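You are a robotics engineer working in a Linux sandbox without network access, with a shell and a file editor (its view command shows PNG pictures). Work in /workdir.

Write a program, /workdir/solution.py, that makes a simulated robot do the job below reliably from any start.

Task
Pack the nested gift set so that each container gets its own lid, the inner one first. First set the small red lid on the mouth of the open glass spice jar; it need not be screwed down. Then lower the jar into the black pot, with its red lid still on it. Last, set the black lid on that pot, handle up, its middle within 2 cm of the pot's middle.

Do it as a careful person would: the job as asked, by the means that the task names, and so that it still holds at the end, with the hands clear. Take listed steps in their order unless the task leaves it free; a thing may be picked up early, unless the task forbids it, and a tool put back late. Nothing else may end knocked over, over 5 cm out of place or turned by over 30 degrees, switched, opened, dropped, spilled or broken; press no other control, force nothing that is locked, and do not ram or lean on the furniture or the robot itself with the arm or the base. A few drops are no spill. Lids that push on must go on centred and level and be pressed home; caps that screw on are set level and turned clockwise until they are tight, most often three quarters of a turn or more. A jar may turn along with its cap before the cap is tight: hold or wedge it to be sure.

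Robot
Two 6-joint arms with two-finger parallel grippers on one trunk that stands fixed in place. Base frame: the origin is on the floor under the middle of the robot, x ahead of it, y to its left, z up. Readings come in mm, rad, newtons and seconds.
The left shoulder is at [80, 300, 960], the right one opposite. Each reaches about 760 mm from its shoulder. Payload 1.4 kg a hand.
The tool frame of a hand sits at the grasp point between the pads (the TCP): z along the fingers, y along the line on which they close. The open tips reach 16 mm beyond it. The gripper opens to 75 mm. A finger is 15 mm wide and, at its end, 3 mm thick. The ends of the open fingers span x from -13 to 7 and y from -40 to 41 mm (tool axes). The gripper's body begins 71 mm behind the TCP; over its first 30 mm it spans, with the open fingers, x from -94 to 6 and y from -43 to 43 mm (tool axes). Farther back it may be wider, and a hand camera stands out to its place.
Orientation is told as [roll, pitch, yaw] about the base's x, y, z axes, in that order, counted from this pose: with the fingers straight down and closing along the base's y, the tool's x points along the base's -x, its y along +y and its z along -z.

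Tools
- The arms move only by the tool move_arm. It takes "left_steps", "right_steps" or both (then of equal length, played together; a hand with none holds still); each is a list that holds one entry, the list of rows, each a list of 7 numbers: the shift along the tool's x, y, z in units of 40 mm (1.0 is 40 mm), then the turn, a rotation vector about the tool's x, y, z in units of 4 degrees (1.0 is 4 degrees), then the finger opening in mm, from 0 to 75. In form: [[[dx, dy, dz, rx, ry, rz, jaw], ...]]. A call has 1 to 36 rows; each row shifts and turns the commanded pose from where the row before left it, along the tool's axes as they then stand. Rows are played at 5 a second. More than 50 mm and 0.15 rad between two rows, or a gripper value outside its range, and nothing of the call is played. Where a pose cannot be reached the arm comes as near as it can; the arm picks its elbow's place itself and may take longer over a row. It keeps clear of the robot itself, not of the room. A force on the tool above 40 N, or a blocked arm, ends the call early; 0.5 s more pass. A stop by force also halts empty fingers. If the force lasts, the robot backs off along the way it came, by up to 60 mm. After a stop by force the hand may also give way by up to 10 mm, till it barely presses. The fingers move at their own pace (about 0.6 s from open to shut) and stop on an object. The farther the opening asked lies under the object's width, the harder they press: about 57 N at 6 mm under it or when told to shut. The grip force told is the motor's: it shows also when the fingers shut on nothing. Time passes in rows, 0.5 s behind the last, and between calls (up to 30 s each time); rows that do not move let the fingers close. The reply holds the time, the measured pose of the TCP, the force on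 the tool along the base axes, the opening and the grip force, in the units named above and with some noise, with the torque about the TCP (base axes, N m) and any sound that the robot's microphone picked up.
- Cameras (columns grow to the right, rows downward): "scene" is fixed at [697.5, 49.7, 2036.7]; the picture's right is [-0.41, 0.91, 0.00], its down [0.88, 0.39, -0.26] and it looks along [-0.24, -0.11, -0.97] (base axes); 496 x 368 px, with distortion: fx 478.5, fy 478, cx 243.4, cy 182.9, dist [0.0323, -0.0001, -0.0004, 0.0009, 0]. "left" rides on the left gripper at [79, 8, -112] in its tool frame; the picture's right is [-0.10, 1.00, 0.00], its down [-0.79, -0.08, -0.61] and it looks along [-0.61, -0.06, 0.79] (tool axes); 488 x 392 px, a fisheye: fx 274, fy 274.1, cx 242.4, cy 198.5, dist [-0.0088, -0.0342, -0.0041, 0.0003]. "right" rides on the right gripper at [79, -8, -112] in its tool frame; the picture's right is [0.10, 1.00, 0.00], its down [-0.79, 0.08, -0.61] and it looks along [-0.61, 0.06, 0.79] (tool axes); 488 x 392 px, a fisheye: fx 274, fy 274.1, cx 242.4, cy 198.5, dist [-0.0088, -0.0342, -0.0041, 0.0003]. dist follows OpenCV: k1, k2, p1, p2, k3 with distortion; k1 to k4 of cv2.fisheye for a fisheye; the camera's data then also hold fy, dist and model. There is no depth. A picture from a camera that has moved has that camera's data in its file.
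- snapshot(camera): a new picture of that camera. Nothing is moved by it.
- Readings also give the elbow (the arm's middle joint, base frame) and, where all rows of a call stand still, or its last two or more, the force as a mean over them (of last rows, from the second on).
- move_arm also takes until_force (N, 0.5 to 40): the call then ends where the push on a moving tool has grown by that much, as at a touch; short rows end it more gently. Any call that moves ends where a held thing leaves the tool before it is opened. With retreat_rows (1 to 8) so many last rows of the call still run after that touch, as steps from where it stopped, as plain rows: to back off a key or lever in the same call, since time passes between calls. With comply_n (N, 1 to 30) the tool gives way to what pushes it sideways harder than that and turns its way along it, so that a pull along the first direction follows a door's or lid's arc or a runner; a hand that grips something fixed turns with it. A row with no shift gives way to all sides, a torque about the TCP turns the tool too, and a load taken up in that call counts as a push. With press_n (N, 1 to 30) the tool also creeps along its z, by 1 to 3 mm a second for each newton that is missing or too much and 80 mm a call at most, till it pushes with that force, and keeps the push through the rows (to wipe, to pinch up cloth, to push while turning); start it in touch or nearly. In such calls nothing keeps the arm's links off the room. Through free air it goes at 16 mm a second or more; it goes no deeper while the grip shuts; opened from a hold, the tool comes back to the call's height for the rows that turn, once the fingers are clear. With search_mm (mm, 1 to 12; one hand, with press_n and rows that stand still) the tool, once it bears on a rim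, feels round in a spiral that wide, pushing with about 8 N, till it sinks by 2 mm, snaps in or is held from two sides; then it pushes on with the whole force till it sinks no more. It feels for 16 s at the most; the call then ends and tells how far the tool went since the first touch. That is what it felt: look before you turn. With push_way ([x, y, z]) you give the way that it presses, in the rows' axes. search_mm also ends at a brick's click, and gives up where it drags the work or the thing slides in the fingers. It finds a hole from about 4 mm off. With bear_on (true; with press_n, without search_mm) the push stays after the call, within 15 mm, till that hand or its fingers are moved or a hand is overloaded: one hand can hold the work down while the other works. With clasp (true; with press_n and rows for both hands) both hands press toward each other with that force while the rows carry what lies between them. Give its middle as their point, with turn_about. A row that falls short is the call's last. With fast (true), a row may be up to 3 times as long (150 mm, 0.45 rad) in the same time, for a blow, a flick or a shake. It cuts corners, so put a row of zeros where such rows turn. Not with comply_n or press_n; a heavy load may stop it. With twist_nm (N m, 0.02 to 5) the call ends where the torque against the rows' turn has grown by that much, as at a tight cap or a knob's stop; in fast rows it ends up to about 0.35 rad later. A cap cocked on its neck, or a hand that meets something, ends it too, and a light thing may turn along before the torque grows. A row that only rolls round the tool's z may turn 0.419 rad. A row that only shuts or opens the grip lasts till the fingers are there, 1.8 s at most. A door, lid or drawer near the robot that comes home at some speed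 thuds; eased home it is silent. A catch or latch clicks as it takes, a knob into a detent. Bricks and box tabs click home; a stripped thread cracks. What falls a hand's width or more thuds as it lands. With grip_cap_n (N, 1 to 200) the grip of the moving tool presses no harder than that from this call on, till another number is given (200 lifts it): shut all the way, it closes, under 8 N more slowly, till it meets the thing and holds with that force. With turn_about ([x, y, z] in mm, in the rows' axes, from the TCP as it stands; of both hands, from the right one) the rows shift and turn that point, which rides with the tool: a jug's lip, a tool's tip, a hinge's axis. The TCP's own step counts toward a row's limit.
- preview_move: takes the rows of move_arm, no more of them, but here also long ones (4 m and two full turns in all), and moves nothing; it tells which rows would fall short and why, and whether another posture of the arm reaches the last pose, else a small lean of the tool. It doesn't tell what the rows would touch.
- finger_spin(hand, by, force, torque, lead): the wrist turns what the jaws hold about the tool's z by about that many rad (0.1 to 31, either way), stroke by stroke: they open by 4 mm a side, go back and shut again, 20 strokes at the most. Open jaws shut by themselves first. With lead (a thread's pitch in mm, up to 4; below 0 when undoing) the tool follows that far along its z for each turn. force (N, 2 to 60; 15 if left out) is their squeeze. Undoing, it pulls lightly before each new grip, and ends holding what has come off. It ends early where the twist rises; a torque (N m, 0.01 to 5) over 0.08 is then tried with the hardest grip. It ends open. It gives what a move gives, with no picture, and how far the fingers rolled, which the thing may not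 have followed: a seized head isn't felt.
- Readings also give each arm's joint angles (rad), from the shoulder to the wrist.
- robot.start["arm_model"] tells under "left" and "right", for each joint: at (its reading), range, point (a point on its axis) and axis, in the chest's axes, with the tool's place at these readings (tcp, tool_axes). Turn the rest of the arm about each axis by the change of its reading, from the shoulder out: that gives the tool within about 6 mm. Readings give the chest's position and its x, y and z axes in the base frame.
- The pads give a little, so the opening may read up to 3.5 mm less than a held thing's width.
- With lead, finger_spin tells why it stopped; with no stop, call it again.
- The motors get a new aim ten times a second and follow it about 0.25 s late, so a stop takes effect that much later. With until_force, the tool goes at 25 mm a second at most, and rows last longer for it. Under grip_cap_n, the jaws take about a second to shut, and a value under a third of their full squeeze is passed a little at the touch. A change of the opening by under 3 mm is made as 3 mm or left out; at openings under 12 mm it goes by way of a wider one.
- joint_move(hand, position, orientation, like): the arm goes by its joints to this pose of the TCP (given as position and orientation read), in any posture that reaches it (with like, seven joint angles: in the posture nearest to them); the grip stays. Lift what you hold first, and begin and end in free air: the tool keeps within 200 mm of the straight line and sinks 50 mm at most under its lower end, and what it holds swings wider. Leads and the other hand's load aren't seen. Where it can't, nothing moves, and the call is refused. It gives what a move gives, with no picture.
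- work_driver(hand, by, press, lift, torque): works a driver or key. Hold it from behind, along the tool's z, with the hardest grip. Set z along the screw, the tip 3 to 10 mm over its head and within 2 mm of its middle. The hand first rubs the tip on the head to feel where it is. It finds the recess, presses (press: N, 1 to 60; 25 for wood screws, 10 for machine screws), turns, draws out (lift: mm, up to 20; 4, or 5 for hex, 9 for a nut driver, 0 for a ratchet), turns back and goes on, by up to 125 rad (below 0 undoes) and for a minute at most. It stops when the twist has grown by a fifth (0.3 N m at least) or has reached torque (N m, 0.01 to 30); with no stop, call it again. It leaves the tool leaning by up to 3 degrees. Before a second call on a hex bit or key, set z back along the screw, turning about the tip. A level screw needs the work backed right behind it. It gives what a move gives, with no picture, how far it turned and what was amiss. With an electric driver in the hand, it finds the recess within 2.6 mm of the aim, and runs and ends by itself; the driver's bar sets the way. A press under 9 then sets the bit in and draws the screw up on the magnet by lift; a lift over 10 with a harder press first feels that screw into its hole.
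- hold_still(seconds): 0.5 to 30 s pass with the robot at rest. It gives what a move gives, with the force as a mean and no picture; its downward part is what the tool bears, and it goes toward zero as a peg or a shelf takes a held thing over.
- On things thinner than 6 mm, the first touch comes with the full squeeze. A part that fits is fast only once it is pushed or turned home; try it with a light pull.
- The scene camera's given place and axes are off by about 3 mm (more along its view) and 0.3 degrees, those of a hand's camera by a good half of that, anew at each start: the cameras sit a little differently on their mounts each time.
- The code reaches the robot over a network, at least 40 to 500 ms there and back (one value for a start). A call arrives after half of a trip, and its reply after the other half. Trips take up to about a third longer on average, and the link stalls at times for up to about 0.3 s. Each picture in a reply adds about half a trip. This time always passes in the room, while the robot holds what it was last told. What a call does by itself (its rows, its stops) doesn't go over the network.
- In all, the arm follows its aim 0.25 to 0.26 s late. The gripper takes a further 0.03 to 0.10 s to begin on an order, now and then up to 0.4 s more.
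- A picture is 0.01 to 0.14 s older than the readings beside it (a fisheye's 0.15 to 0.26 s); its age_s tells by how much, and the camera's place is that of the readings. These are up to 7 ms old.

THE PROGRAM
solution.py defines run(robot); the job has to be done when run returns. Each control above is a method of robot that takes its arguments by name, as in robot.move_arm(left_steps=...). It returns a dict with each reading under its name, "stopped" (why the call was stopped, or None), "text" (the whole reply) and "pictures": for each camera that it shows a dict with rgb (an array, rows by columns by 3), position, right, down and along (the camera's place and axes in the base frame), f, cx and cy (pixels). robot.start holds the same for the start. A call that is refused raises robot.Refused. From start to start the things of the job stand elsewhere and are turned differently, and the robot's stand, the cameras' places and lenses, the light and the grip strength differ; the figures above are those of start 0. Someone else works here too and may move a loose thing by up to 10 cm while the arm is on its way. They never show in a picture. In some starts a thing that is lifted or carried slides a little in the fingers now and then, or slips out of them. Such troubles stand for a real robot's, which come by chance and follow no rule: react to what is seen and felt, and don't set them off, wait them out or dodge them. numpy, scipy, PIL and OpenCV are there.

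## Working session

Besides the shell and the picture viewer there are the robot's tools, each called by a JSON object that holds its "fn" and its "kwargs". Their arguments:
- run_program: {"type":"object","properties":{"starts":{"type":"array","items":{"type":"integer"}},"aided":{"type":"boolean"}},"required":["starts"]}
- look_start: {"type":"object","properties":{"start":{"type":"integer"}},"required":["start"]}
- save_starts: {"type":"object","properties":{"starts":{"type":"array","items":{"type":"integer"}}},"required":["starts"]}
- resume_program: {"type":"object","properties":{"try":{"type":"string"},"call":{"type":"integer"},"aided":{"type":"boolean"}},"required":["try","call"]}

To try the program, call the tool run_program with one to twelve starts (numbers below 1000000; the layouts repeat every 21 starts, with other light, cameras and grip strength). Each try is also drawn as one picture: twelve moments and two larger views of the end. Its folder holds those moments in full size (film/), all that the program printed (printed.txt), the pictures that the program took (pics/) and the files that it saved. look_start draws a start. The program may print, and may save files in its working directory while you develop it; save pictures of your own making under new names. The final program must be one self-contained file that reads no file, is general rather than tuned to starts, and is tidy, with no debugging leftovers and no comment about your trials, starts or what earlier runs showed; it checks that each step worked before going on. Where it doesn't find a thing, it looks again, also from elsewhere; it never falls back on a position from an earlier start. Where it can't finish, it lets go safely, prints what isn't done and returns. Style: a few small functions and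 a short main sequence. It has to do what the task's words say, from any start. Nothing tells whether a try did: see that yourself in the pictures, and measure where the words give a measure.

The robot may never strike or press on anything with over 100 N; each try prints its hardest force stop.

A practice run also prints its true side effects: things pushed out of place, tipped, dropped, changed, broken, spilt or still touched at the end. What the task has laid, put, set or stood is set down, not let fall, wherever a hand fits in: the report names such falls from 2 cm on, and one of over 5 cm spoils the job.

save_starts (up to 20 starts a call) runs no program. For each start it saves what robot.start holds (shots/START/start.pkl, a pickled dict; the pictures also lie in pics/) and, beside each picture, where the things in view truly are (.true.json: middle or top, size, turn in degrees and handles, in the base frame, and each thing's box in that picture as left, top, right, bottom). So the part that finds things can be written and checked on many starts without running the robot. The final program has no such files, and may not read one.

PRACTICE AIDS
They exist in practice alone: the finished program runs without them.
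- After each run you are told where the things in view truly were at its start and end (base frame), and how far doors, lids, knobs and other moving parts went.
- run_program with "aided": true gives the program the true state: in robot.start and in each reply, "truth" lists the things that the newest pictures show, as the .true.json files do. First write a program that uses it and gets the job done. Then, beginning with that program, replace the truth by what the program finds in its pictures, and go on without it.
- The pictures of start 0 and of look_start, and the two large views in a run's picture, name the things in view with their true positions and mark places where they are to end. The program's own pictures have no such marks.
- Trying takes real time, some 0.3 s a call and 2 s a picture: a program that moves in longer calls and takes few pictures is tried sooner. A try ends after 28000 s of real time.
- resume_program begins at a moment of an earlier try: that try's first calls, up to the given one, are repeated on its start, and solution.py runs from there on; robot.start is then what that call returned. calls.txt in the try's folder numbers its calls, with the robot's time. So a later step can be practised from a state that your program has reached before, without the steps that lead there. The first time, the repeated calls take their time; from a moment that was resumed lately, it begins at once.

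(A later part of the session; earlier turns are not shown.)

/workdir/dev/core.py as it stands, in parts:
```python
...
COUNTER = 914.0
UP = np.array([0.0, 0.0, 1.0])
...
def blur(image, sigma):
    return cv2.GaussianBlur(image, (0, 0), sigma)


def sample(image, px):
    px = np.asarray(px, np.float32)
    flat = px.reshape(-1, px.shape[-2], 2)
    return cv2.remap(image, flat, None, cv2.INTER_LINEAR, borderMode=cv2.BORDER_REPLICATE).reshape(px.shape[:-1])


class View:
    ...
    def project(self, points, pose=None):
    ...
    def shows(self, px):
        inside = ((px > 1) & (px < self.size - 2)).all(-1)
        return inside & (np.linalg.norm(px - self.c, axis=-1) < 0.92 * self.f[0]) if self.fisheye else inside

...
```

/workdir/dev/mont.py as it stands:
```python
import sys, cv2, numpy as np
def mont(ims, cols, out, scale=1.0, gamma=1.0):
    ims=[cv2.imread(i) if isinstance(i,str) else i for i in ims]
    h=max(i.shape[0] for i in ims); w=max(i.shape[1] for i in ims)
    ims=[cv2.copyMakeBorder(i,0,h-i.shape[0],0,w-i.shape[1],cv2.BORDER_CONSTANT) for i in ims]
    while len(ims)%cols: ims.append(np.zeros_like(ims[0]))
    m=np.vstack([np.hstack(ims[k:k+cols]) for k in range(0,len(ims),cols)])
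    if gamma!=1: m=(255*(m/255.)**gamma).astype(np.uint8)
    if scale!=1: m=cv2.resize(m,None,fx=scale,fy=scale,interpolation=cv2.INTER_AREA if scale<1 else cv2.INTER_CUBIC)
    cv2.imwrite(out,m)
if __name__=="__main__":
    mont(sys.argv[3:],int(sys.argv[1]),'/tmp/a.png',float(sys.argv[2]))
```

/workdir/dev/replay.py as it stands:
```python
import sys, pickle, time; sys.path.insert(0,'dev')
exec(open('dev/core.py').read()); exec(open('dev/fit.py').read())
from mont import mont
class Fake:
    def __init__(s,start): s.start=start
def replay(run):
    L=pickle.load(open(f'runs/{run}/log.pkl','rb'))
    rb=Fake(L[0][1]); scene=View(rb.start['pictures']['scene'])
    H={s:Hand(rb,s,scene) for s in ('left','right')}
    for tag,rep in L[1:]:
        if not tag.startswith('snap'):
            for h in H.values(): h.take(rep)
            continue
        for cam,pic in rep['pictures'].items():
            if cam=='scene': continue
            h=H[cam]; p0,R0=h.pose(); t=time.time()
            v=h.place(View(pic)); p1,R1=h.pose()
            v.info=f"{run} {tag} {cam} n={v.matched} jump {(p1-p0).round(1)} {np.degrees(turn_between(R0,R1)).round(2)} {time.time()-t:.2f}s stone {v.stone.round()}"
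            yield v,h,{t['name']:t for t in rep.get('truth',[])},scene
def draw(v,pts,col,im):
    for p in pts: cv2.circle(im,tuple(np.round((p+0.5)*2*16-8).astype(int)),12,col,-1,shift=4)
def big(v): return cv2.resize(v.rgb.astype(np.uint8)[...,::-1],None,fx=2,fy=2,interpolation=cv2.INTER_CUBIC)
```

View /tmp/a.png

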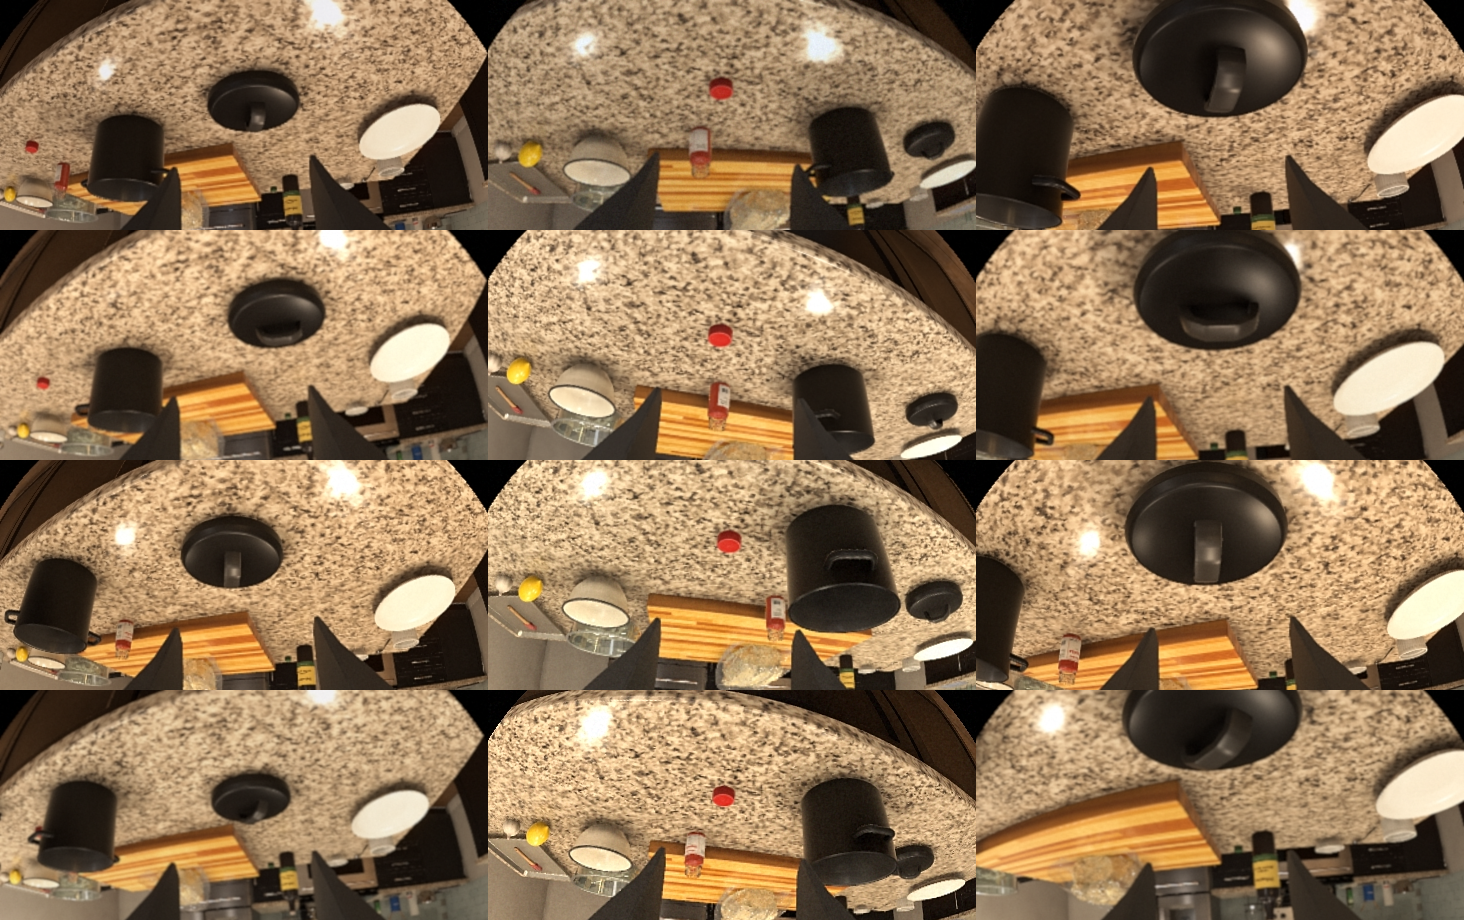

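```bash
cd /workdir; cat > dev/t6.py <<'E'
exec(open('dev/replay.py').read())
np.set_printoptions(precision=1,suppress=True,linewidth=200)
D=pickle.load(open('/tmp/d10.pkl','rb'))
DR={'lid':[(19.5,0,18)],'paprika jar':[(21,54,73),(20,1,9)],'black pot':[(80,0,138)],'black pot lid':[(82,0,32)]}
def likeness(view,name,spots):
    image=np.clip(view.red/0.45,0,1) if name in('lid','paprika jar') else np.clip((0.6-blur(view.light,1))/0.25,0,1)
    toward=view.p-spots; toward[:,2]=0; toward/=np.linalg.norm(toward,axis=1,keepdims=True)
    frame=np.stack([toward,np.cross(UP,toward),np.broadcast_to(UP,toward.shape)],1)
    a=np.radians([-90,-65,-35,0,35,65,90]); out=[]
    for r,low,high in DR[name]:
        gap=4+r/20; lift=min(gap,(high-low)/2.5); seen=[]
        for rr,lo,hi in ((r-gap,low+lift,high-lift),(r+gap,low-lift,high+lift)):
            ring=np.r_[np.c_[rr*np.cos(a),rr*np.sin(a),lo+0*a],np.c_[-rr*np.cos(a),rr*np.sin(a),hi+0*a],[[0,rr,(lo+hi)/2],[0,-rr,(lo+hi)/2]]]
            px=view.project(spots[:,None]+ring@frame)
            seen.append((sample(image,px),view.shows(px)))
        out.append((seen[0][0]*(1-seen[1][0])*seen[0][1]*seen[1][1]).mean(1))
    return np.prod(out,0)**(1/len(out))
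G=np.stack(np.meshgrid(np.arange(320,820,5.),np.arange(-600,600,5.),[COUNTER]),-1).reshape(-1,3)
for run,o in D.items():
    vs=[o['scene1'],o['views'][0],o['views'][2]]; s=run[4:]; t=time.time()
    for name in DR:
        c=np.array(o['T'][name]['centre'][:2])
        sc=np.array([likeness(v,name,G) for v in vs]); tot=sc.sum(0)
        i=tot.argmax(); far=np.linalg.norm(G[:,:2]-c,axis=1)>45; j=np.where(far,tot,0).argmax()
        s+=f" | {(G[i,:2]-c).astype(int)} {(sc[:,i]*100).astype(int)} f{tot[j]*100:.0f} {(sc[:,far].max(1)*100).astype(int)}"
    print(s,round(time.time()-t,1))
E
python dev/t6.py
```

```text
start42 | [-5  0] [90 96 95] f114 [64 56 69] | [-5  5] [54 49 42] f87 [82 26 11] | [-6  0] [76 76 73] f134 [55 43 67] | [-5  5] [98 99 97] f180 [60 69 68] 1.8
start43 | [5 0] [94  2  1] f93 [77 17 80] | [-120 -105] [79  0  0] f82 [79 17  9] | [ 2 -4] [48 92 55] f100 [56 45 46] | [0 4] [100  99   0] f140 [47 66 61] 1.8
start44 | [5 0] [95  0  1] f76 [70 16 69] | [-145  -65] [40  0  0] f41 [40 16 10] | [ 5 -1] [64 98 41] f100 [54 50 50] | [ 4 -1] [94 97  0] f134 [68 68 50] 1.6
start45 | [0 0] [90 97 99] f82 [65 17 79] | [ 1 -4] [33  2 40] f50 [48 18 21] | [2 0] [54 93 85] f137 [60 53 64] | [3 1] [96 99 73] f160 [59 66 69] 1.6
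start47 | [0 0] [93  5 99] f84 [70 28 76] | [-4 -1] [18  7 42] f39 [33 14  7] | [ 2 -3] [63 91 78] f123 [57 51 50] | [ 2 -5] [94 91 57] f154 [64 68 69] 1.6
start48 | [0 5] [99 97 99] f83 [81 73 71] | [-1  4] [24 45 33] f25 [18 24 17] | [1 6] [69 72 65] f90 [46 42 58] | [1 8] [67 89 52] f174 [57 64 65] 1.6
start52 | [10  0] [92 93 97] f100 [66 21 72] | [11  4] [51  1 54] f89 [88 14 24] | [8 2] [77 74 74] f138 [55 48 66] | [6 1] [99 99 93] f186 [64 69 69] 1.7
start53 | [5 0] [97  7 99] f85 [73 71 55] | [3 3] [25 20 29] f52 [46 17 15] | [3 1] [64 93 80] f113 [56 49 56] | [5 1] [97 99 53] f166 [63 68 68] 1.5
start55 | [15 -5] [98  0 99] f103 [68 55 61] | [12 -4] [52 37 55] f45 [44 16 22] | [17 -5] [77 95 94] f141 [64 66 63] | [13 -6] [99 94 98] f174 [61 71 64] 1.5
start56 | [0 5] [98 18 99] f84 [76 17 21] | [-7  2] [25  2 44] f27 [26 15 11] | [-5  4] [61 92 78] f120 [44 51 67] | [-2  1] [100  96  67] f149 [78 64 67] 1.4
start58 | [ 10 -10] [88  2 95] f79 [67 16 67] | [ 10 -14] [29  1 41] f41 [38 16 17] | [ 7 -9] [75 96 84] f128 [57 60 45] | [ 7 -9] [96 98 31] f167 [65 66 66] 1.4
start61 | [-5  0] [96 88 99] f82 [76 73 73] | [-10   4] [24 33 34] f52 [37 26 18] | [-1 -3] [68 89 69] f145 [60 45 61] | [-4  0] [99 98 96] f143 [59 63 62] 1.4
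```

```bash
cd /workdir; ls; ls dev runs; cat dev/core.py
```

```text
dev
pics
runs
shots
solution.py
start0
dev:
base.py
core.py
e1.py
e2.py
e3.py
e4.py
e5.py
e6.py
e7.py
ecommon.py
fit.py
kin0.py
mont.py
rec.py
replay.py
t1.py
t2.py
t3.py
t4.py
t5.py
t6.py
vis.py

runs:
003_start0
004_start0
005_start21
005_start4
006_start7
007_start13
008_start13
009_start7
010_start42
010_start43
010_start44
010_start45
010_start47
010_start48
010_start52
010_start53
010_start55
010_start56
010_start58
010_start61
import cv2
import numpy as np
from scipy.optimize import least_squares, minimize
from scipy.spatial.transform import Rotation as Rot

COUNTER = 914.0
UP = np.array([0.0, 0.0, 1.0])
FINGERS_DOWN = np.diag([-1.0, 1.0, -1.0])


def turn(vector):
    return cv2.Rodrigues(np.asarray(vector, float))[0]


def turn_between(start, end):
    return Rot.from_matrix(end @ start.T).as_rotvec()


def tool_axes(tilt, heading):
    """Fingers leaning forward by tilt, toward heading (degrees), and closing level."""
    return turn(UP * np.radians(heading)) @ turn([0, -np.radians(tilt), 0]) @ FINGERS_DOWN


def blur(image, sigma):
    return cv2.GaussianBlur(image, (0, 0), sigma)


def sample(image, px):
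    px = np.asarray(px, np.float32)
    flat = px.reshape(-1, px.shape[-2], 2)
    return cv2.remap(image, flat, None, cv2.INTER_LINEAR, borderMode=cv2.BORDER_REPLICATE).reshape(px.shape[:-1])


class View:
    """A picture, its camera, and maps of what is red, dark and bare counter in it."""

    def __init__(self, picture):
        self.rgb = picture["rgb"].astype(np.float32)
        self.p = np.array(picture["position"], float)
        self.R = Rot.from_matrix(np.array([picture[k] for k in ("right", "down", "along")]).T).as_matrix()
        self.f = np.array([picture["f"], picture.get("fy", picture["f"])])
        self.c = np.array([picture["cx"], picture["cy"]])
        self.k = np.array(picture.get("dist", np.zeros(5)), float)
        self.fisheye = picture.get("model") == "fisheye"
        self.size = np.array(self.rgb.shape[1::-1])
        grey = self.rgb.mean(2)
        smooth = blur(self.rgb, 2.5) + 4
        speckled = blur(np.abs(blur(grey, 0.8) - blur(grey, 2.5)), 4) / smooth.mean(2) > 0.035
        warm = np.log(smooth[..., 0] / smooth[..., 2])
        likely = speckled & (warm < 0.7) & (smooth.mean(2) > 70)
        self.stone = np.median(smooth[likely] if likely.any() else smooth.reshape(-1, 3), axis=0)
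        rel = self.rgb / self.stone * [1.17, 1.0, 0.8]
        self.red = rel[..., 0] - 2 * rel[..., 1] + rel[..., 2]
        self.light = (self.rgb / self.stone).mean(2)
        level = blur(self.light, 2.5)
        other = (level < 0.5) | (np.abs(warm - np.log(self.stone[0] / self.stone[2])) > 0.3) | (blur(self.red, 1.5) > 0.2)
        other = cv2.morphologyEx(other.astype(np.uint8), cv2.MORPH_OPEN, np.ones((5, 5), np.uint8))
        self.bare = 1 - cv2.dilate(other, np.ones((7, 7), np.uint8)).astype(np.float32)

    def bend(self, a):
        return a * np.polyval([*self.k[::-1], 1], a * a)

    def project(self, points, pose=None):
        p, R = pose or (self.p, self.R)
        q = (np.asarray(points, float) - p) @ R
        if self.fisheye:
            r = np.hypot(q[..., 0], q[..., 1]) + 1e-9
            a = np.arctan2(r, q[..., 2])
            uv = q[..., :2] * (np.where(a < 1.35, self.bend(a), a) / r)[..., None]
        else:
            uv = q[..., :2] / np.maximum(q[..., 2:], 1.0)
            r2 = np.minimum((uv**2).sum(-1, keepdims=True), 2.0)
            k1, k2, p1, p2, k3 = self.k
            uv = uv * (1 + r2 * (k1 + r2 * (k2 + r2 * k3)) + 2 * (uv @ [p2, p1])[..., None]) + r2 * [p2, p1]
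        return uv * self.f + self.c

    def shows(self, px):
        inside = ((px > 1) & (px < self.size - 2)).all(-1)
        return inside & (np.linalg.norm(px - self.c, axis=-1) < 0.92 * self.f[0]) if self.fisheye else inside

    def rays(self, px):
        uv = (np.asarray(px, float) - self.c) / self.f
        r = np.linalg.norm(uv, axis=-1, keepdims=True) + 1e-9
        angles = np.linspace(0, 1.35, 200)
        a = np.interp(r, self.bend(angles), angles) if self.fisheye else np.arctan(r / (1 + self.k[0] * r * r))
        return np.concatenate([uv * np.sin(a) / r, np.cos(a)], -1) @ self.R.T

    def on_plane(self, px, z):
        d = self.rays(px)
        return self.p + d * (z - self.p[2]) / np.minimum(d[..., 2:], -1e-3)


def speckle(light, bare, fine):
    g = np.log(np.maximum(light, 0) + 0.15)
    g = (blur(g, fine) - blur(g * bare, 4) / (blur(bare, 4) + 1e-3)) * bare
    return g / (np.sqrt(blur(g * g, 12)) + 0.02)


def counter_matches(view, scene, reach):
    """Spots of the counter's pattern, as the scene camera places them, and their pixels in a hand's view."""
    w, h = view.size // 2
    px = np.stack(np.meshgrid(np.arange(w), np.arange(h)), -1) * 2 + 0.5
    ground = view.on_plane(px, COUNTER)
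    uv = scene.project(ground)
    known = (sample(scene.bare, uv) * scene.shows(uv) * (view.rays(px)[..., 2] < -0.2)).astype(np.float32)
    expected = speckle(sample(scene.light, uv), known, 0.7)
    seen = np.pad(speckle(sample(view.light, px), sample(view.bare, px), 1.0), reach)
    found = []
    for y in range(9, h - 9, 7):
        for x in range(14, w - 14, 10):
            patch = np.s_[y - 9:y + 10, x - 14:x + 15]
            if known[patch].mean() < 0.75:
                continue
            window = seen[y - 9:y + 10 + 2 * reach, x - 14:x + 15 + 2 * reach]
            score = cv2.matchTemplate(window, expected[patch], cv2.TM_CCOEFF_NORMED)
            _, best, _, (i, j) = cv2.minMaxLoc(score)
            if best > 0.5 and 0 < min(i, j) and max(i, j) < 2 * reach:
                sides = np.array([[score[j, i - 1], score[j - 1, i]], [score[j, i + 1], score[j + 1, i]]])
                peak = [i, j] + 0.5 * (sides[0] - sides[1]) / (sides.sum(0) - 2 * best - 1e-6)
                found.append([*ground[y, x], *(px[y, x] + 2 * (peak - reach))])
    return np.reshape(found, (-1, 5))


def consensus(error, slope, spread, tolerance):
    """The largest set of matches that one plausible change of the parameters explains."""
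    rng = np.random.default_rng(0)
    best = np.zeros(len(error), bool)
    for _ in range(300):
        pick = rng.choice(len(error), 3, replace=False)
        A = slope[pick].reshape(6, -1)
        change = spread @ A.T @ np.linalg.solve(A @ spread @ A.T + np.eye(6), -error[pick].ravel())
        agree = np.linalg.norm(error + slope @ change, axis=1) < tolerance
        if agree.sum() > best.sum():
            best = agree
    return best


class Hand:
    """One arm. Its poses are true ones: the readings plus a bias that each look at the counter refines."""

    JOINTS = [0, 1, 3, 4, 5, 6]
    BIAS = np.array([0.015, 0.015, 0.02, 0.04, 0.04, 0.07, 5, 5, 5, 2, 2, 2])
    DRIFT = np.array([0.001, 0.001, 0.002, 0.004, 0.004, 0.004, 1, 1, 1, 0, 0, 0])

    def __init__(self, robot, side, scene):
        self.robot, self.side, self.scene = robot, side, scene
        model = robot.start["arm_model"][side]
        chest = np.array(robot.start["chest position"])
        self.home, self.limits, self.pivots, self.axes = (np.array(model[k])[self.JOINTS] for k in ("at", "range", "point", "axis"))
        self.pivots = self.pivots + chest
        self.tool = chest + model["tcp"], Rot.from_matrix(np.array(model["tool_axes"]).T).as_matrix()
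        self.bias, self.spread = np.zeros(12), np.diag(self.BIAS**2)
        self.take(robot.start)
        self.command, self.jaw = self.read, 75.0
        camera = View(robot.start["pictures"][side])
        self.mount = (camera.p - self.read[0]) @ self.read[1], self.read[1].T @ camera.R

    def take(self, reply):
        self.reply = reply
        self.read = (np.array(reply[self.side + "_position"]),
                     Rot.from_euler("xyz", reply[self.side + "_orientation"]).as_matrix() @ FINGERS_DOWN)
        self.joints = np.array(reply[self.side + "_joint angles"])[self.JOINTS]
        self.width = reply[self.side + "_gripper_width"]
        self.force = np.array(reply[self.side + "_contact_force"])

    def forward(self, joints):
        shift, R, pivots, axes = np.zeros(3), np.eye(3), [], []
        for angle, pivot, axis in zip(joints - self.home, self.pivots, self.axes):
            pivots.append(R @ pivot + shift)
            axes.append(R @ axis)
            R = R @ turn(axis * angle)
            shift = pivots[-1] - R @ pivot
        p = R @ self.tool[0] + shift
        return p, R @ self.tool[1], np.hstack([np.cross(axes, p - pivots), 200 * np.array(axes)]).T

    def inverse(self, p, R, margin=0.02):
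        """The joint readings at which the tool truly has this pose, or None."""
        goal = p - self.bias[6:9] - R @ self.bias[9:]
        bearing = np.radians(self.bearing(p)) * self.axes[0][2]
        q = np.array([bearing, 0.7, 0.9, 0.8, np.pi / 2, 0.0])
        low, high = self.limits.T + [[margin], [-margin]]
        low[2] = 0.42 + 5 * margin
        for _ in range(25):
            at, axes, slope = self.forward(q + self.bias[:6])
            miss = np.r_[goal - at, 200 * turn_between(axes, R)]
            if np.linalg.norm(miss) < 0.1:
                return q
            step = np.linalg.solve(slope.T @ slope + 20 * np.eye(6), slope.T @ miss)
            q = np.clip(q + np.clip(step, -0.4, 0.4), low, high)
        return None

    def bearing(self, p):
        return np.degrees(np.arctan2(p[1] - self.pivots[0][1], p[0] - self.pivots[0][0]))

    def pose(self, bias=None):
        bias = self.bias if bias is None else bias
        p0, R0, _ = self.forward(self.joints)
        p1, R1, _ = self.forward(self.joints + bias[:6])
        R = R1 @ R0.T @ self.read[1]
        return self.read[0] + p1 - p0 + bias[6:9] + R @ bias[9:], R

    def camera(self, bias=None):
        p, R = self.pose(bias)
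        return p + R @ self.mount[0], R @ self.mount[1]

    def look(self):
        """A picture from the hand; matching the counter's pattern in it corrects the bias."""
        view = View(self.robot.snapshot(camera=self.side)["pictures"][self.side])
        return self.place(view)

    def place(self, view):
        before, spread = self.bias, self.spread + np.diag(self.DRIFT**2)
        weight = np.linalg.cholesky(np.linalg.inv(spread)).T
        view.matched = 0
        rough = spread[5, 5] > 0.02**2
        for reach, tolerance in ((26, 4.0), (6, 2.0), (3, 1.3))[0 if rough else 1:]:
            view.p, view.R = self.camera()
            found = counter_matches(view, self.scene, reach)
            if len(found) < 12:
                break
            def error(bias):
                return view.project(found[:, :3], self.camera(bias)) - found[:, 3:]
            now = error(self.bias)
            slope = np.stack([(error(self.bias + d) - now) / d.sum() for d in np.diag(self.BIAS / 100)], -1)
            agree = consensus(now, slope, spread, tolerance)
            if agree.sum() < max(12, 0.3 * len(found)):
                break
            found = found[agree]
            fit = least_squares(lambda bias: np.r_[error(bias).ravel(), weight @ (bias - before)], self.bias, x_scale=self.BIAS)
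            self.bias = fit.x
            view.matched = len(found) if reach == 3 else 0
        if view.matched:
            self.spread = np.linalg.inv(fit.jac.T @ fit.jac)
        else:
            self.bias, self.spread = before, spread
        view.p, view.R = self.camera()
        return view

    def play(self, poses, step=30.0, **options):
        """Command these poses (as read) in turn; True unless the arm was stopped."""
        rows, (p0, R0) = [], self.command
        for p1, R1 in poses:
            spin = R0.T @ turn_between(R0, R1)
            n = int(max(np.linalg.norm(p1 - p0) / step, np.linalg.norm(spin) / min(0.12, step / 200))) + 1
            for i in range(n):
                shift = (p1 - p0) @ R0 @ turn(spin * i / n)
                rows.append([*(shift / n / 40).tolist(), *(np.degrees(spin) / n / 4).tolist(), float(self.jaw)])
            p0, R0 = p1, R1
        self.command = p0, R0
        for first in range(0, len(rows), 36):
            self.take(self.robot.move_arm(**{self.side + "_steps": [rows[first:first + 36]]}, **options))
            if self.reply["stopped"]:
                self.command = self.read
                return False
        return True

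    def as_read(self, p, R):
        joints = self.inverse(p, R, 0.0)
        if joints is None:
            raise ValueError(f"out of reach {p}")
        return self.forward(joints)[:2]

    def move(self, *poses, **options):
        return self.play([self.as_read(*pose) for pose in poses], **options)

    def nudge(self, shift, spin=(0, 0, 0), **options):
        return self.play([(self.command[0] + shift, turn(spin) @ self.command[1])], **options)

    def settle(self, p, R, within=1.5, tries=6):
        """Work off what friction and sag leave between the tool and this pose."""
        for _ in range(tries):
            at, axes = self.pose()
            miss, spin = p - at, turn_between(axes, R)
            if np.linalg.norm(miss) < within and np.linalg.norm(spin) < 0.02:
                break
            self.nudge(0.7 * miss, 0.5 * spin)
        return np.linalg.norm(p - self.pose()[0])

    def grip(self, jaw, **options):
        self.jaw = jaw
        self.play([self.command], **options)
        return self.width


def rings(profile, n=40):
    a = np.linspace(0, 2 * np.pi, n, endpoint=False)
    return np.concatenate([np.stack([r * np.cos(a), r * np.sin(a), h + 0 * a], 1) for r, h in profile])


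def outline(view, body, at, R=np.eye(3), n=90):
    """Points of a convex body that lie on its outline in a view, with the outward normals in the picture."""
    q = at + body @ R.T - view.p
    ahead = q.mean(0) / np.linalg.norm(q.mean(0))
    side = np.cross(ahead, view.R[:, 1] + 0.01)
    flat = q @ np.array([side, np.cross(ahead, side)]).T / np.maximum(q @ ahead, 1)[:, None]
    hull = cv2.convexHull(flat.astype(np.float32), returnPoints=False)[:, 0]
    hull = np.r_[hull, hull[0]]
    along = np.r_[0, np.cumsum(np.linalg.norm(np.diff(flat[hull], axis=0), axis=1))]
    spots = np.linspace(0, along[-1], n, endpoint=False)
    points = np.stack([np.interp(spots, along, body[hull, k]) for k in range(3)], 1)
    px = view.project(at + points @ R.T)
    normals = (np.roll(px, -1, 0) - np.roll(px, 1, 0)) @ [[0, -1], [1, 0]]
    normals /= np.linalg.norm(normals, axis=1, keepdims=True) + 1e-9
    return points, normals * np.sign(((px - px.mean(0)) * normals).sum())
```

```bash
cd /workdir; cat dev/fit.py dev/rec.py dev/ecommon.py dev/replay.py dev/mont.py dev/t5.py dev/t6.py
```

```text
RED_LID = rings([(19.5, 0), (19.5, 17), (18.5, 18)])
JAR = rings([(19.0, 2), (21.0, 4.5), (21.0, 72)])
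POT = rings([(76, 0), (80, 5), (81, 138)])
BLACK_LID = rings([(82, 0), (82.5, 25), (77, 33), (40, 42), (0, 45)])


def fit_outline(view, image, contrast, body, place, x, spread, keep=None, reaches=(8, 4, 2.5, 2.5)):
    """Fit the parameters x of place(x) so that the body's outline lies where the image falls off.

    Returns x and the share of the outline that has such an edge."""
    x = start = np.array(x, float)
    for reach in reaches:
        at, R = place(x)
        points, normals = outline(view, body, at, R)
        if keep:
            points, normals = points[keep(points)], normals[keep(points)]
        px = view.project(at + points @ R.T)
        steps = np.arange(-reach, reach + 0.01, 0.25)
        rays = px[:, None] + normals[:, None] * steps[:, None]
        fall = sample(image, rays - 1.5 * normals[:, None]) - sample(image, rays + 1.5 * normals[:, None])
        peak = np.maximum(fall - 0.7 * fall.max(1, keepdims=True), 0) + 1e-9
        edge = px + normals * (peak @ steps / peak.sum(1))[:, None]
        good = (fall.max(1) > contrast) & view.shows(px)
        if good.sum() < 8:
            return start, 0.0
        def miss(x):
            at, R = place(x)
            return ((view.project(at + points @ R.T) - edge) * normals).sum(1)
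        x = least_squares(lambda x: np.r_[miss(x)[good], 0.3 * (x - start) / spread], x, loss="cauchy", f_scale=reach / 5).x
    view.dbg = edge[good], px
    return x, float((good & (np.abs(miss(x)) < 1.0)).mean())


def on_counter(x):
    return np.array([x[0], x[1], COUNTER]), np.eye(3)


import pickle, traceback
LOG, NOTES = [], []
np.set_printoptions(precision=1, suppress=True, linewidth=200)
class Recorder:
    def __init__(self, robot):
        self._r = robot; self.start = robot.start; self.Refused = robot.Refused
        self.truth = {t["name"]: t for t in robot.start.get("truth", [])}
        LOG.append(("start", robot.start))
    def __getattr__(self, name):
        f = getattr(self._r, name)
        def call(**kw):
            rep = f(**kw)
            LOG.append(("snap" if name == "snapshot" else name, rep))
            self.truth.update({t["name"]: t for t in rep.get("truth", [])})
            if rep.get("stopped"): note("STOP", rep["stopped"])
            return rep
        return call
def note(*a):
    NOTES.append(f"[{len(LOG)-1}] " + " ".join(f"{x:.2f}" if isinstance(x, float) else str(x) for x in a))
_run = run
def run(robot):
    try:
        _run(Recorder(robot))
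    except Exception:
        note(traceback.format_exc()); raise
    finally:
        pickle.dump(LOG, open("log.pkl", "wb"))
        open("notes.txt", "w").write("\n".join(NOTES) + "\n")


def back(heading):
    return -np.array([np.cos(np.radians(heading)), np.sin(np.radians(heading)), 0])
def tr(robot, *names):
    for n in names: t = robot.truth[n]; note("  truth", n, t["centre"], "tilt", t["tilt"], t["foot_top_z"], "yaw", t["yaw"])
def rise(h):
    p, R = h.read
    p = np.array([280, np.sign(p[1]) * min(abs(p[1]), 400), 1060.])
    h.play([(np.array([280, h.read[0][1], max(h.read[0][2], 900)]), h.read[1]), (p, tool_axes(20, 0))])
    h.look()
JK = lambda p: (p[:, 2] < 7) | ((p[:, 2] > 55) & (p[:, 2] < 70))
def locate(robot, v, name, guess=None):
    c = robot.truth[name]["centre"][:2] if guess is None else guess[:2]
    body, img, keep = {"lid": (RED_LID, v.red, None), "paprika jar": (JAR, v.red, JK), "black pot": (POT, -v.light, None), "black pot lid": (BLACK_LID, -v.light, None)}[name]
    x, q = fit_outline(v, img, 0.15, body, on_counter, c, 10, keep, (14, 8, 4, 2.5, 2.5))
    note("locate", name, x, q, "n", v.matched)
    return np.r_[x, COUNTER]
def held_lid(h, v, guess):
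    p, R = h.pose()
    place = lambda x: (p + R @ x[:3], R @ turn(x[3:]) @ guess[1])
    x, q = fit_outline(v, v.red, 0.15, RED_LID, place, np.r_[guess[0], 0, 0, 0], np.array([3, 1, 3, .05, .1, .05]))
    note("held", x[:3], np.degrees(x[3:]), q)
    return x[:3], turn(x[3:]) @ guess[1]

def glide(h, P, R, step=2.0, log=None, stall=4):
    zs = []
    for k in range(60):
        p, Rn = h.pose(); zs.append(p[2])
        if log: note(log, p - P, h.force, "lag", h.read[0][2] - h.command[0][2])
        if p[2] < P[2] + 0.5 * step: return True
        if k > stall + 2 and zs[-stall - 1] - zs[-1] < 1.0: return False
        h.nudge(np.r_[0.6 * (P - p)[:2], -step], 0.3 * turn_between(Rn, R))
import sys, pickle, time; sys.path.insert(0,'dev')
exec(open('dev/core.py').read()); exec(open('dev/fit.py').read())
from mont import mont
class Fake:
    def __init__(s,start): s.start=start
def replay(run):
    L=pickle.load(open(f'runs/{run}/log.pkl','rb'))
    rb=Fake(L[0][1]); scene=View(rb.start['pictures']['scene'])
    H={s:Hand(rb,s,scene) for s in ('left','right')}
    for tag,rep in L[1:]:
        if not tag.startswith('snap'):
            for h in H.values(): h.take(rep)
            continue
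        for cam,pic in rep['pictures'].items():
            if cam=='scene': continue
            h=H[cam]; p0,R0=h.pose(); t=time.time()
            v=h.place(View(pic)); p1,R1=h.pose()
            v.info=f"{run} {tag} {cam} n={v.matched} jump {(p1-p0).round(1)} {np.degrees(turn_between(R0,R1)).round(2)} {time.time()-t:.2f}s stone {v.stone.round()}"
            yield v,h,{t['name']:t for t in rep.get('truth',[])},scene
def draw(v,pts,col,im):
    for p in pts: cv2.circle(im,tuple(np.round((p+0.5)*2*16-8).astype(int)),12,col,-1,shift=4)
def big(v): return cv2.resize(v.rgb.astype(np.uint8)[...,::-1],None,fx=2,fy=2,interpolation=cv2.INTER_CUBIC)
import sys, cv2, numpy as np
def mont(ims, cols, out, scale=1.0, gamma=1.0):
    ims=[cv2.imread(i) if isinstance(i,str) else i for i in ims]
    h=max(i.shape[0] for i in ims); w=max(i.shape[1] for i in ims)
    ims=[cv2.copyMakeBorder(i,0,h-i.shape[0],0,w-i.shape[1],cv2.BORDER_CONSTANT) for i in ims]
    while len(ims)%cols: ims.append(np.zeros_like(ims[0]))
    m=np.vstack([np.hstack(ims[k:k+cols]) for k in range(0,len(ims),cols)])
    if gamma!=1: m=(255*(m/255.)**gamma).astype(np.uint8)
    if scale!=1: m=cv2.resize(m,None,fx=scale,fy=scale,interpolation=cv2.INTER_AREA if scale<1 else cv2.INTER_CUBIC)
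    cv2.imwrite(out,m)
if __name__=="__main__":
    mont(sys.argv[3:],int(sys.argv[1]),'/tmp/a.png',float(sys.argv[2]))
exec(open('dev/replay.py').read())
import glob
out={}
for d in sorted(glob.glob('runs/010_*')):
    run=d[5:]; L=pickle.load(open(d+'/log.pkl','rb'))
    vs=[]
    for v,h,T,scene in replay(run):
        v.tool=h.pose(); v.T=T; v.side=h.side; vs.append(v)
    sc=View(L[7][1]['pictures']['scene'])
    out[run]=dict(views=vs,scene0=scene,scene1=sc,T={t['name']:t for t in L[0][1]['truth']})
pickle.dump(out,open('/tmp/d10.pkl','wb'))
ims=[]
for run in ('010_start42','010_start52','010_start55','010_start56'):
    o=out[run]; ims+=[o['views'][0].rgb[:230,:,::-1].astype(np.uint8),o['views'][2].rgb[:230,:,::-1].astype(np.uint8),o['views'][4].rgb[:230,:,::-1].astype(np.uint8)]
mont(ims,3,'/tmp/a.png')
exec(open('dev/replay.py').read())
np.set_printoptions(precision=1,suppress=True,linewidth=200)
D=pickle.load(open('/tmp/d10.pkl','rb'))
DR={'lid':[(19.5,0,18)],'paprika jar':[(21,54,73),(20,1,9)],'black pot':[(80,0,138)],'black pot lid':[(82,0,32)]}
def likeness(view,name,spots):
    image=np.clip(view.red/0.45,0,1) if name in('lid','paprika jar') else np.clip((0.6-blur(view.light,1))/0.25,0,1)
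    toward=view.p-spots; toward[:,2]=0; toward/=np.linalg.norm(toward,axis=1,keepdims=True)
    frame=np.stack([toward,np.cross(UP,toward),np.broadcast_to(UP,toward.shape)],1)
    a=np.radians([-90,-65,-35,0,35,65,90]); out=[]
    for r,low,high in DR[name]:
        gap=4+r/20; lift=min(gap,(high-low)/2.5); seen=[]
        for rr,lo,hi in ((r-gap,low+lift,high-lift),(r+gap,low-lift,high+lift)):
            ring=np.r_[np.c_[rr*np.cos(a),rr*np.sin(a),lo+0*a],np.c_[-rr*np.cos(a),rr*np.sin(a),hi+0*a],[[0,rr,(lo+hi)/2],[0,-rr,(lo+hi)/2]]]
            px=view.project(spots[:,None]+ring@frame)
            seen.append((sample(image,px),view.shows(px)))
        out.append((seen[0][0]*(1-seen[1][0])*seen[0][1]*seen[1][1]).mean(1))
    return np.prod(out,0)**(1/len(out))
G=np.stack(np.meshgrid(np.arange(320,820,5.),np.arange(-600,600,5.),[COUNTER]),-1).reshape(-1,3)
for run,o in D.items():
    vs=[o['scene1'],o['views'][0],o['views'][2]]; s=run[4:]; t=time.time()
    for name in DR:
        c=np.array(o['T'][name]['centre'][:2])
        sc=np.array([likeness(v,name,G) for v in vs]); tot=sc.sum(0)
        i=tot.argmax(); far=np.linalg.norm(G[:,:2]-c,axis=1)>45; j=np.where(far,tot,0).argmax()
        s+=f" | {(G[i,:2]-c).astype(int)} {(sc[:,i]*100).astype(int)} f{tot[j]*100:.0f} {(sc[:,far].max(1)*100).astype(int)}"
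    print(s,round(time.time()-t,1))
```

```bash
cd /workdir; cat dev/e7.py; cat dev/e5.py; cat dev/e6.py; python - <<'E'
import json,glob
t=json.load(open(sorted(glob.glob('shots/0/pics/*scene.true.json'))[0]))
print(json.dumps(t)[:3000])
E
nproc; free -g
```

```text
def run(robot):
    scene = View(robot.start["pictures"]["scene"])
    H = {s: Hand(robot, s, scene) for s in ("left", "right")}
    T = {n: np.r_[t["centre"][:2], COUNTER] for n, t in robot.truth.items()}
    for s, sg in (("left", 1), ("right", -1)):
        h = H[s]; p, R = h.read
        h.play([(np.array([285, p[1], max(p[2], 1030)]), R), (np.array([300, 300. * sg, 1170]), tool_axes(38, -8 * sg))])
        note(s, h.look().matched, h.look().matched)
    robot.snapshot(camera="scene")
    h = H["left"]; c = T["black pot lid"]; hd = h.bearing(c)
    for tilt, b, z in ((35, 60, 170), (50, 20, 125)):
        P = c + back(hd) * b + UP * z
        while h.inverse(P, tool_axes(tilt, hd)) is None: tilt += 2
        h.move((P, tool_axes(tilt, hd))); note("black", tilt, h.look().matched)
    h.move((np.array([300, 300., 1170]), tool_axes(38, -8)))
    h = H["right"]
    for n, b, z, t0, dh in (("lid", 40, 150, 28, 0), ("paprika jar", 70, 160, 35, 0), ("paprika jar", 70, 160, 35, -30), ("black pot", 150, 215, 35, 0)):
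        c = T[n]; hd = h.bearing(c) + dh; P = c + back(hd) * b + UP * z; tilt = t0
        while h.inverse(P, tool_axes(tilt, hd)) is None: tilt += 2
        h.move((P, tool_axes(tilt, hd))); note(n, tilt, h.look().matched)


def back(heading):
    return -np.array([np.cos(np.radians(heading)), np.sin(np.radians(heading)), 0])
def rise(h):
    p, R = h.read
    p = np.array([280, np.sign(p[1]) * min(abs(p[1]), 400), 1060.])
    h.play([(np.array([280, h.read[0][1], max(h.read[0][2], 900)]), h.read[1]), (p, tool_axes(20, 0))])
def run(robot):
    scene = View(robot.start["pictures"]["scene"])
    h = Hand(robot, "right", scene)
    rise(h)
    rng = np.random.default_rng(0)

    for P, tilt in (([500, -300, 1040.], 28), ([540, -320, 1040.], 35)):
      R = tool_axes(tilt, 0); P = np.array(P)
      q0, q1 = h.inverse(P, R), h.inverse(P - UP * 10, R); q2 = h.inverse(P + [10, 0, 0], R); note("dq down", (q1 - q0) * 1000, "fwd", (q2 - q0) * 1000)
      for gain, step in ((0.6, 1.01), (0.6, 5), (0.3, 1.01)):
        for k in range(2):
            h.play([(P + rng.normal(0, 8, 3) + UP * 30 - [30, 0, 0], R), (P + UP * 24, R)], step=15); out = []
            for z in range(12):
                e = h.read[0] - P
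                h.nudge(np.array([-gain * e[0], -gain * e[1], -2.]), step=step); out.append(h.read[0] - P)
            out = np.array(out); note(gain, step, "x", out[:, 0], "\n        y", out[:, 1], "\n        z", out[:, 2], h.command[0] - h.read[0])
def run(robot):
    scene = View(robot.start["pictures"]["scene"])
    h = Hand(robot, "right", scene)
    rise(h)
    h.move((np.array([480, -400, 1040.]), tool_axes(30, -12))); h.look()
    R = tool_axes(65, -12); P = np.array([590, -410, 914 + 75.])
    h.move((P + UP * 30, R)); h.look(); h.move((P, R))
    ok = glide(h, P - UP * 55, R, 3); note("camera test", ok, h.pose()[0], h.force, np.degrees(np.arccos(-h.pose()[1][2, 2])))
    snap = robot.snapshot(camera="scene")
    h.move((P + UP * 60, R), (np.array([420, -350, 1060.]), tool_axes(30, 0)))
    h = Hand(robot, "left", scene)
    rise(h)
    lid = np.array(robot.truth["black pot lid"]["centre"]); lid[2] = COUNTER
    hd = -3; R = tool_axes(50, hd)
    h.move((lid + back(hd) * 110 + UP * 150, tool_axes(30, hd)))
    v = h.look(); lid = locate(robot, v, "black pot lid"); pot = locate(robot, v, "black pot")
    P = lid + UP * 64
    h.move((P + UP * 45 + back(hd) * 20, R)); v = h.look(); lid = locate(robot, v, "black pot lid", lid); P = lid + UP * 64
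    h.move((P + UP * 15, R)); glide(h, P, R); note("at", h.pose()[0] - lid); h.look()
    note("width", h.grip(0), robot.hold_still(seconds=0.6)["left_contact_force"]); h.look(); tr(robot, "black pot lid")
    h.move((P + UP * 40, R), step=8); note("lifted", h.pose()[0] - lid, h.force); h.look(); tr(robot, "black pot lid"); note(h.pose()[0] - lid, np.degrees(turn_between(R, h.pose()[1])))
    hd = h.bearing(pot); R2 = tool_axes(50, hd); Q = pot + UP * (138 + 64)
    h.move((np.array([470, 250, 1150.]), tool_axes(50, -10)), step=15); v = h.look(); tr(robot, "black pot lid"); note(v.matched, h.pose()[0], h.force); pot = locate(robot, v, "black pot", pot); Q = pot + UP * (138 + 64)
    h.move((Q + UP * 30, R2), step=15); v = h.look(); tr(robot, "black pot lid"); note(v.matched, h.pose()[0] - Q)
    ok = glide(h, Q - UP * 35, R2, 3, "down"); h.look(); tr(robot, "black pot lid", "black pot")
    h.grip(60); h.look(); tr(robot, "black pot lid", "black pot")
    h.nudge(back(hd) * 60 + UP * 40); h.look(); tr(robot, "black pot lid", "black pot")
    h.move((np.array([400, 250, 1150.]), tool_axes(45, -20))); h.look(); robot.snapshot(camera="scene")
{"time_s": 0.0, "things": [{"name": "lid", "centre": [510.0, -270.0, 923.0], "size": [39.0, 39.0, 18.0], "yaw": -90.0, "tilt": 0, "foot_top_z": [914.0, 932.0], "box": [141, 174, 159, 191]}, {"name": "paprika jar", "centre": [660.0, -295.0, 964.0], "size": [43.0, 43.0, 100.0], "yaw": 3.0, "tilt": 0, "foot_top_z": [914.0, 1014.0], "box": [92, 221, 121, 245]}, {"name": "black pot", "centre": [596.0, 0.0, 983.0], "size": [162.0, 225.0, 138.0], "yaw": 175.0, "tilt": 0, "foot_top_z": [914.0, 1052.0], "box": [188, 216, 289, 296]}, {"name": "black pot lid", "centre": [570.0, 275.0, 949.0], "size": [165.0, 165.0, 70.0], "yaw": -20.0, "tilt": 0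, "foot_top_z": [914.0, 984.0], "handles": [[570.0, 275.0, 974.0]], "box": [318, 263, 394, 341]}]}
2
               total        used        free      shared  buff/cache   available
Mem:               3           0           2           0           0           3
Swap:              0           0           0
```

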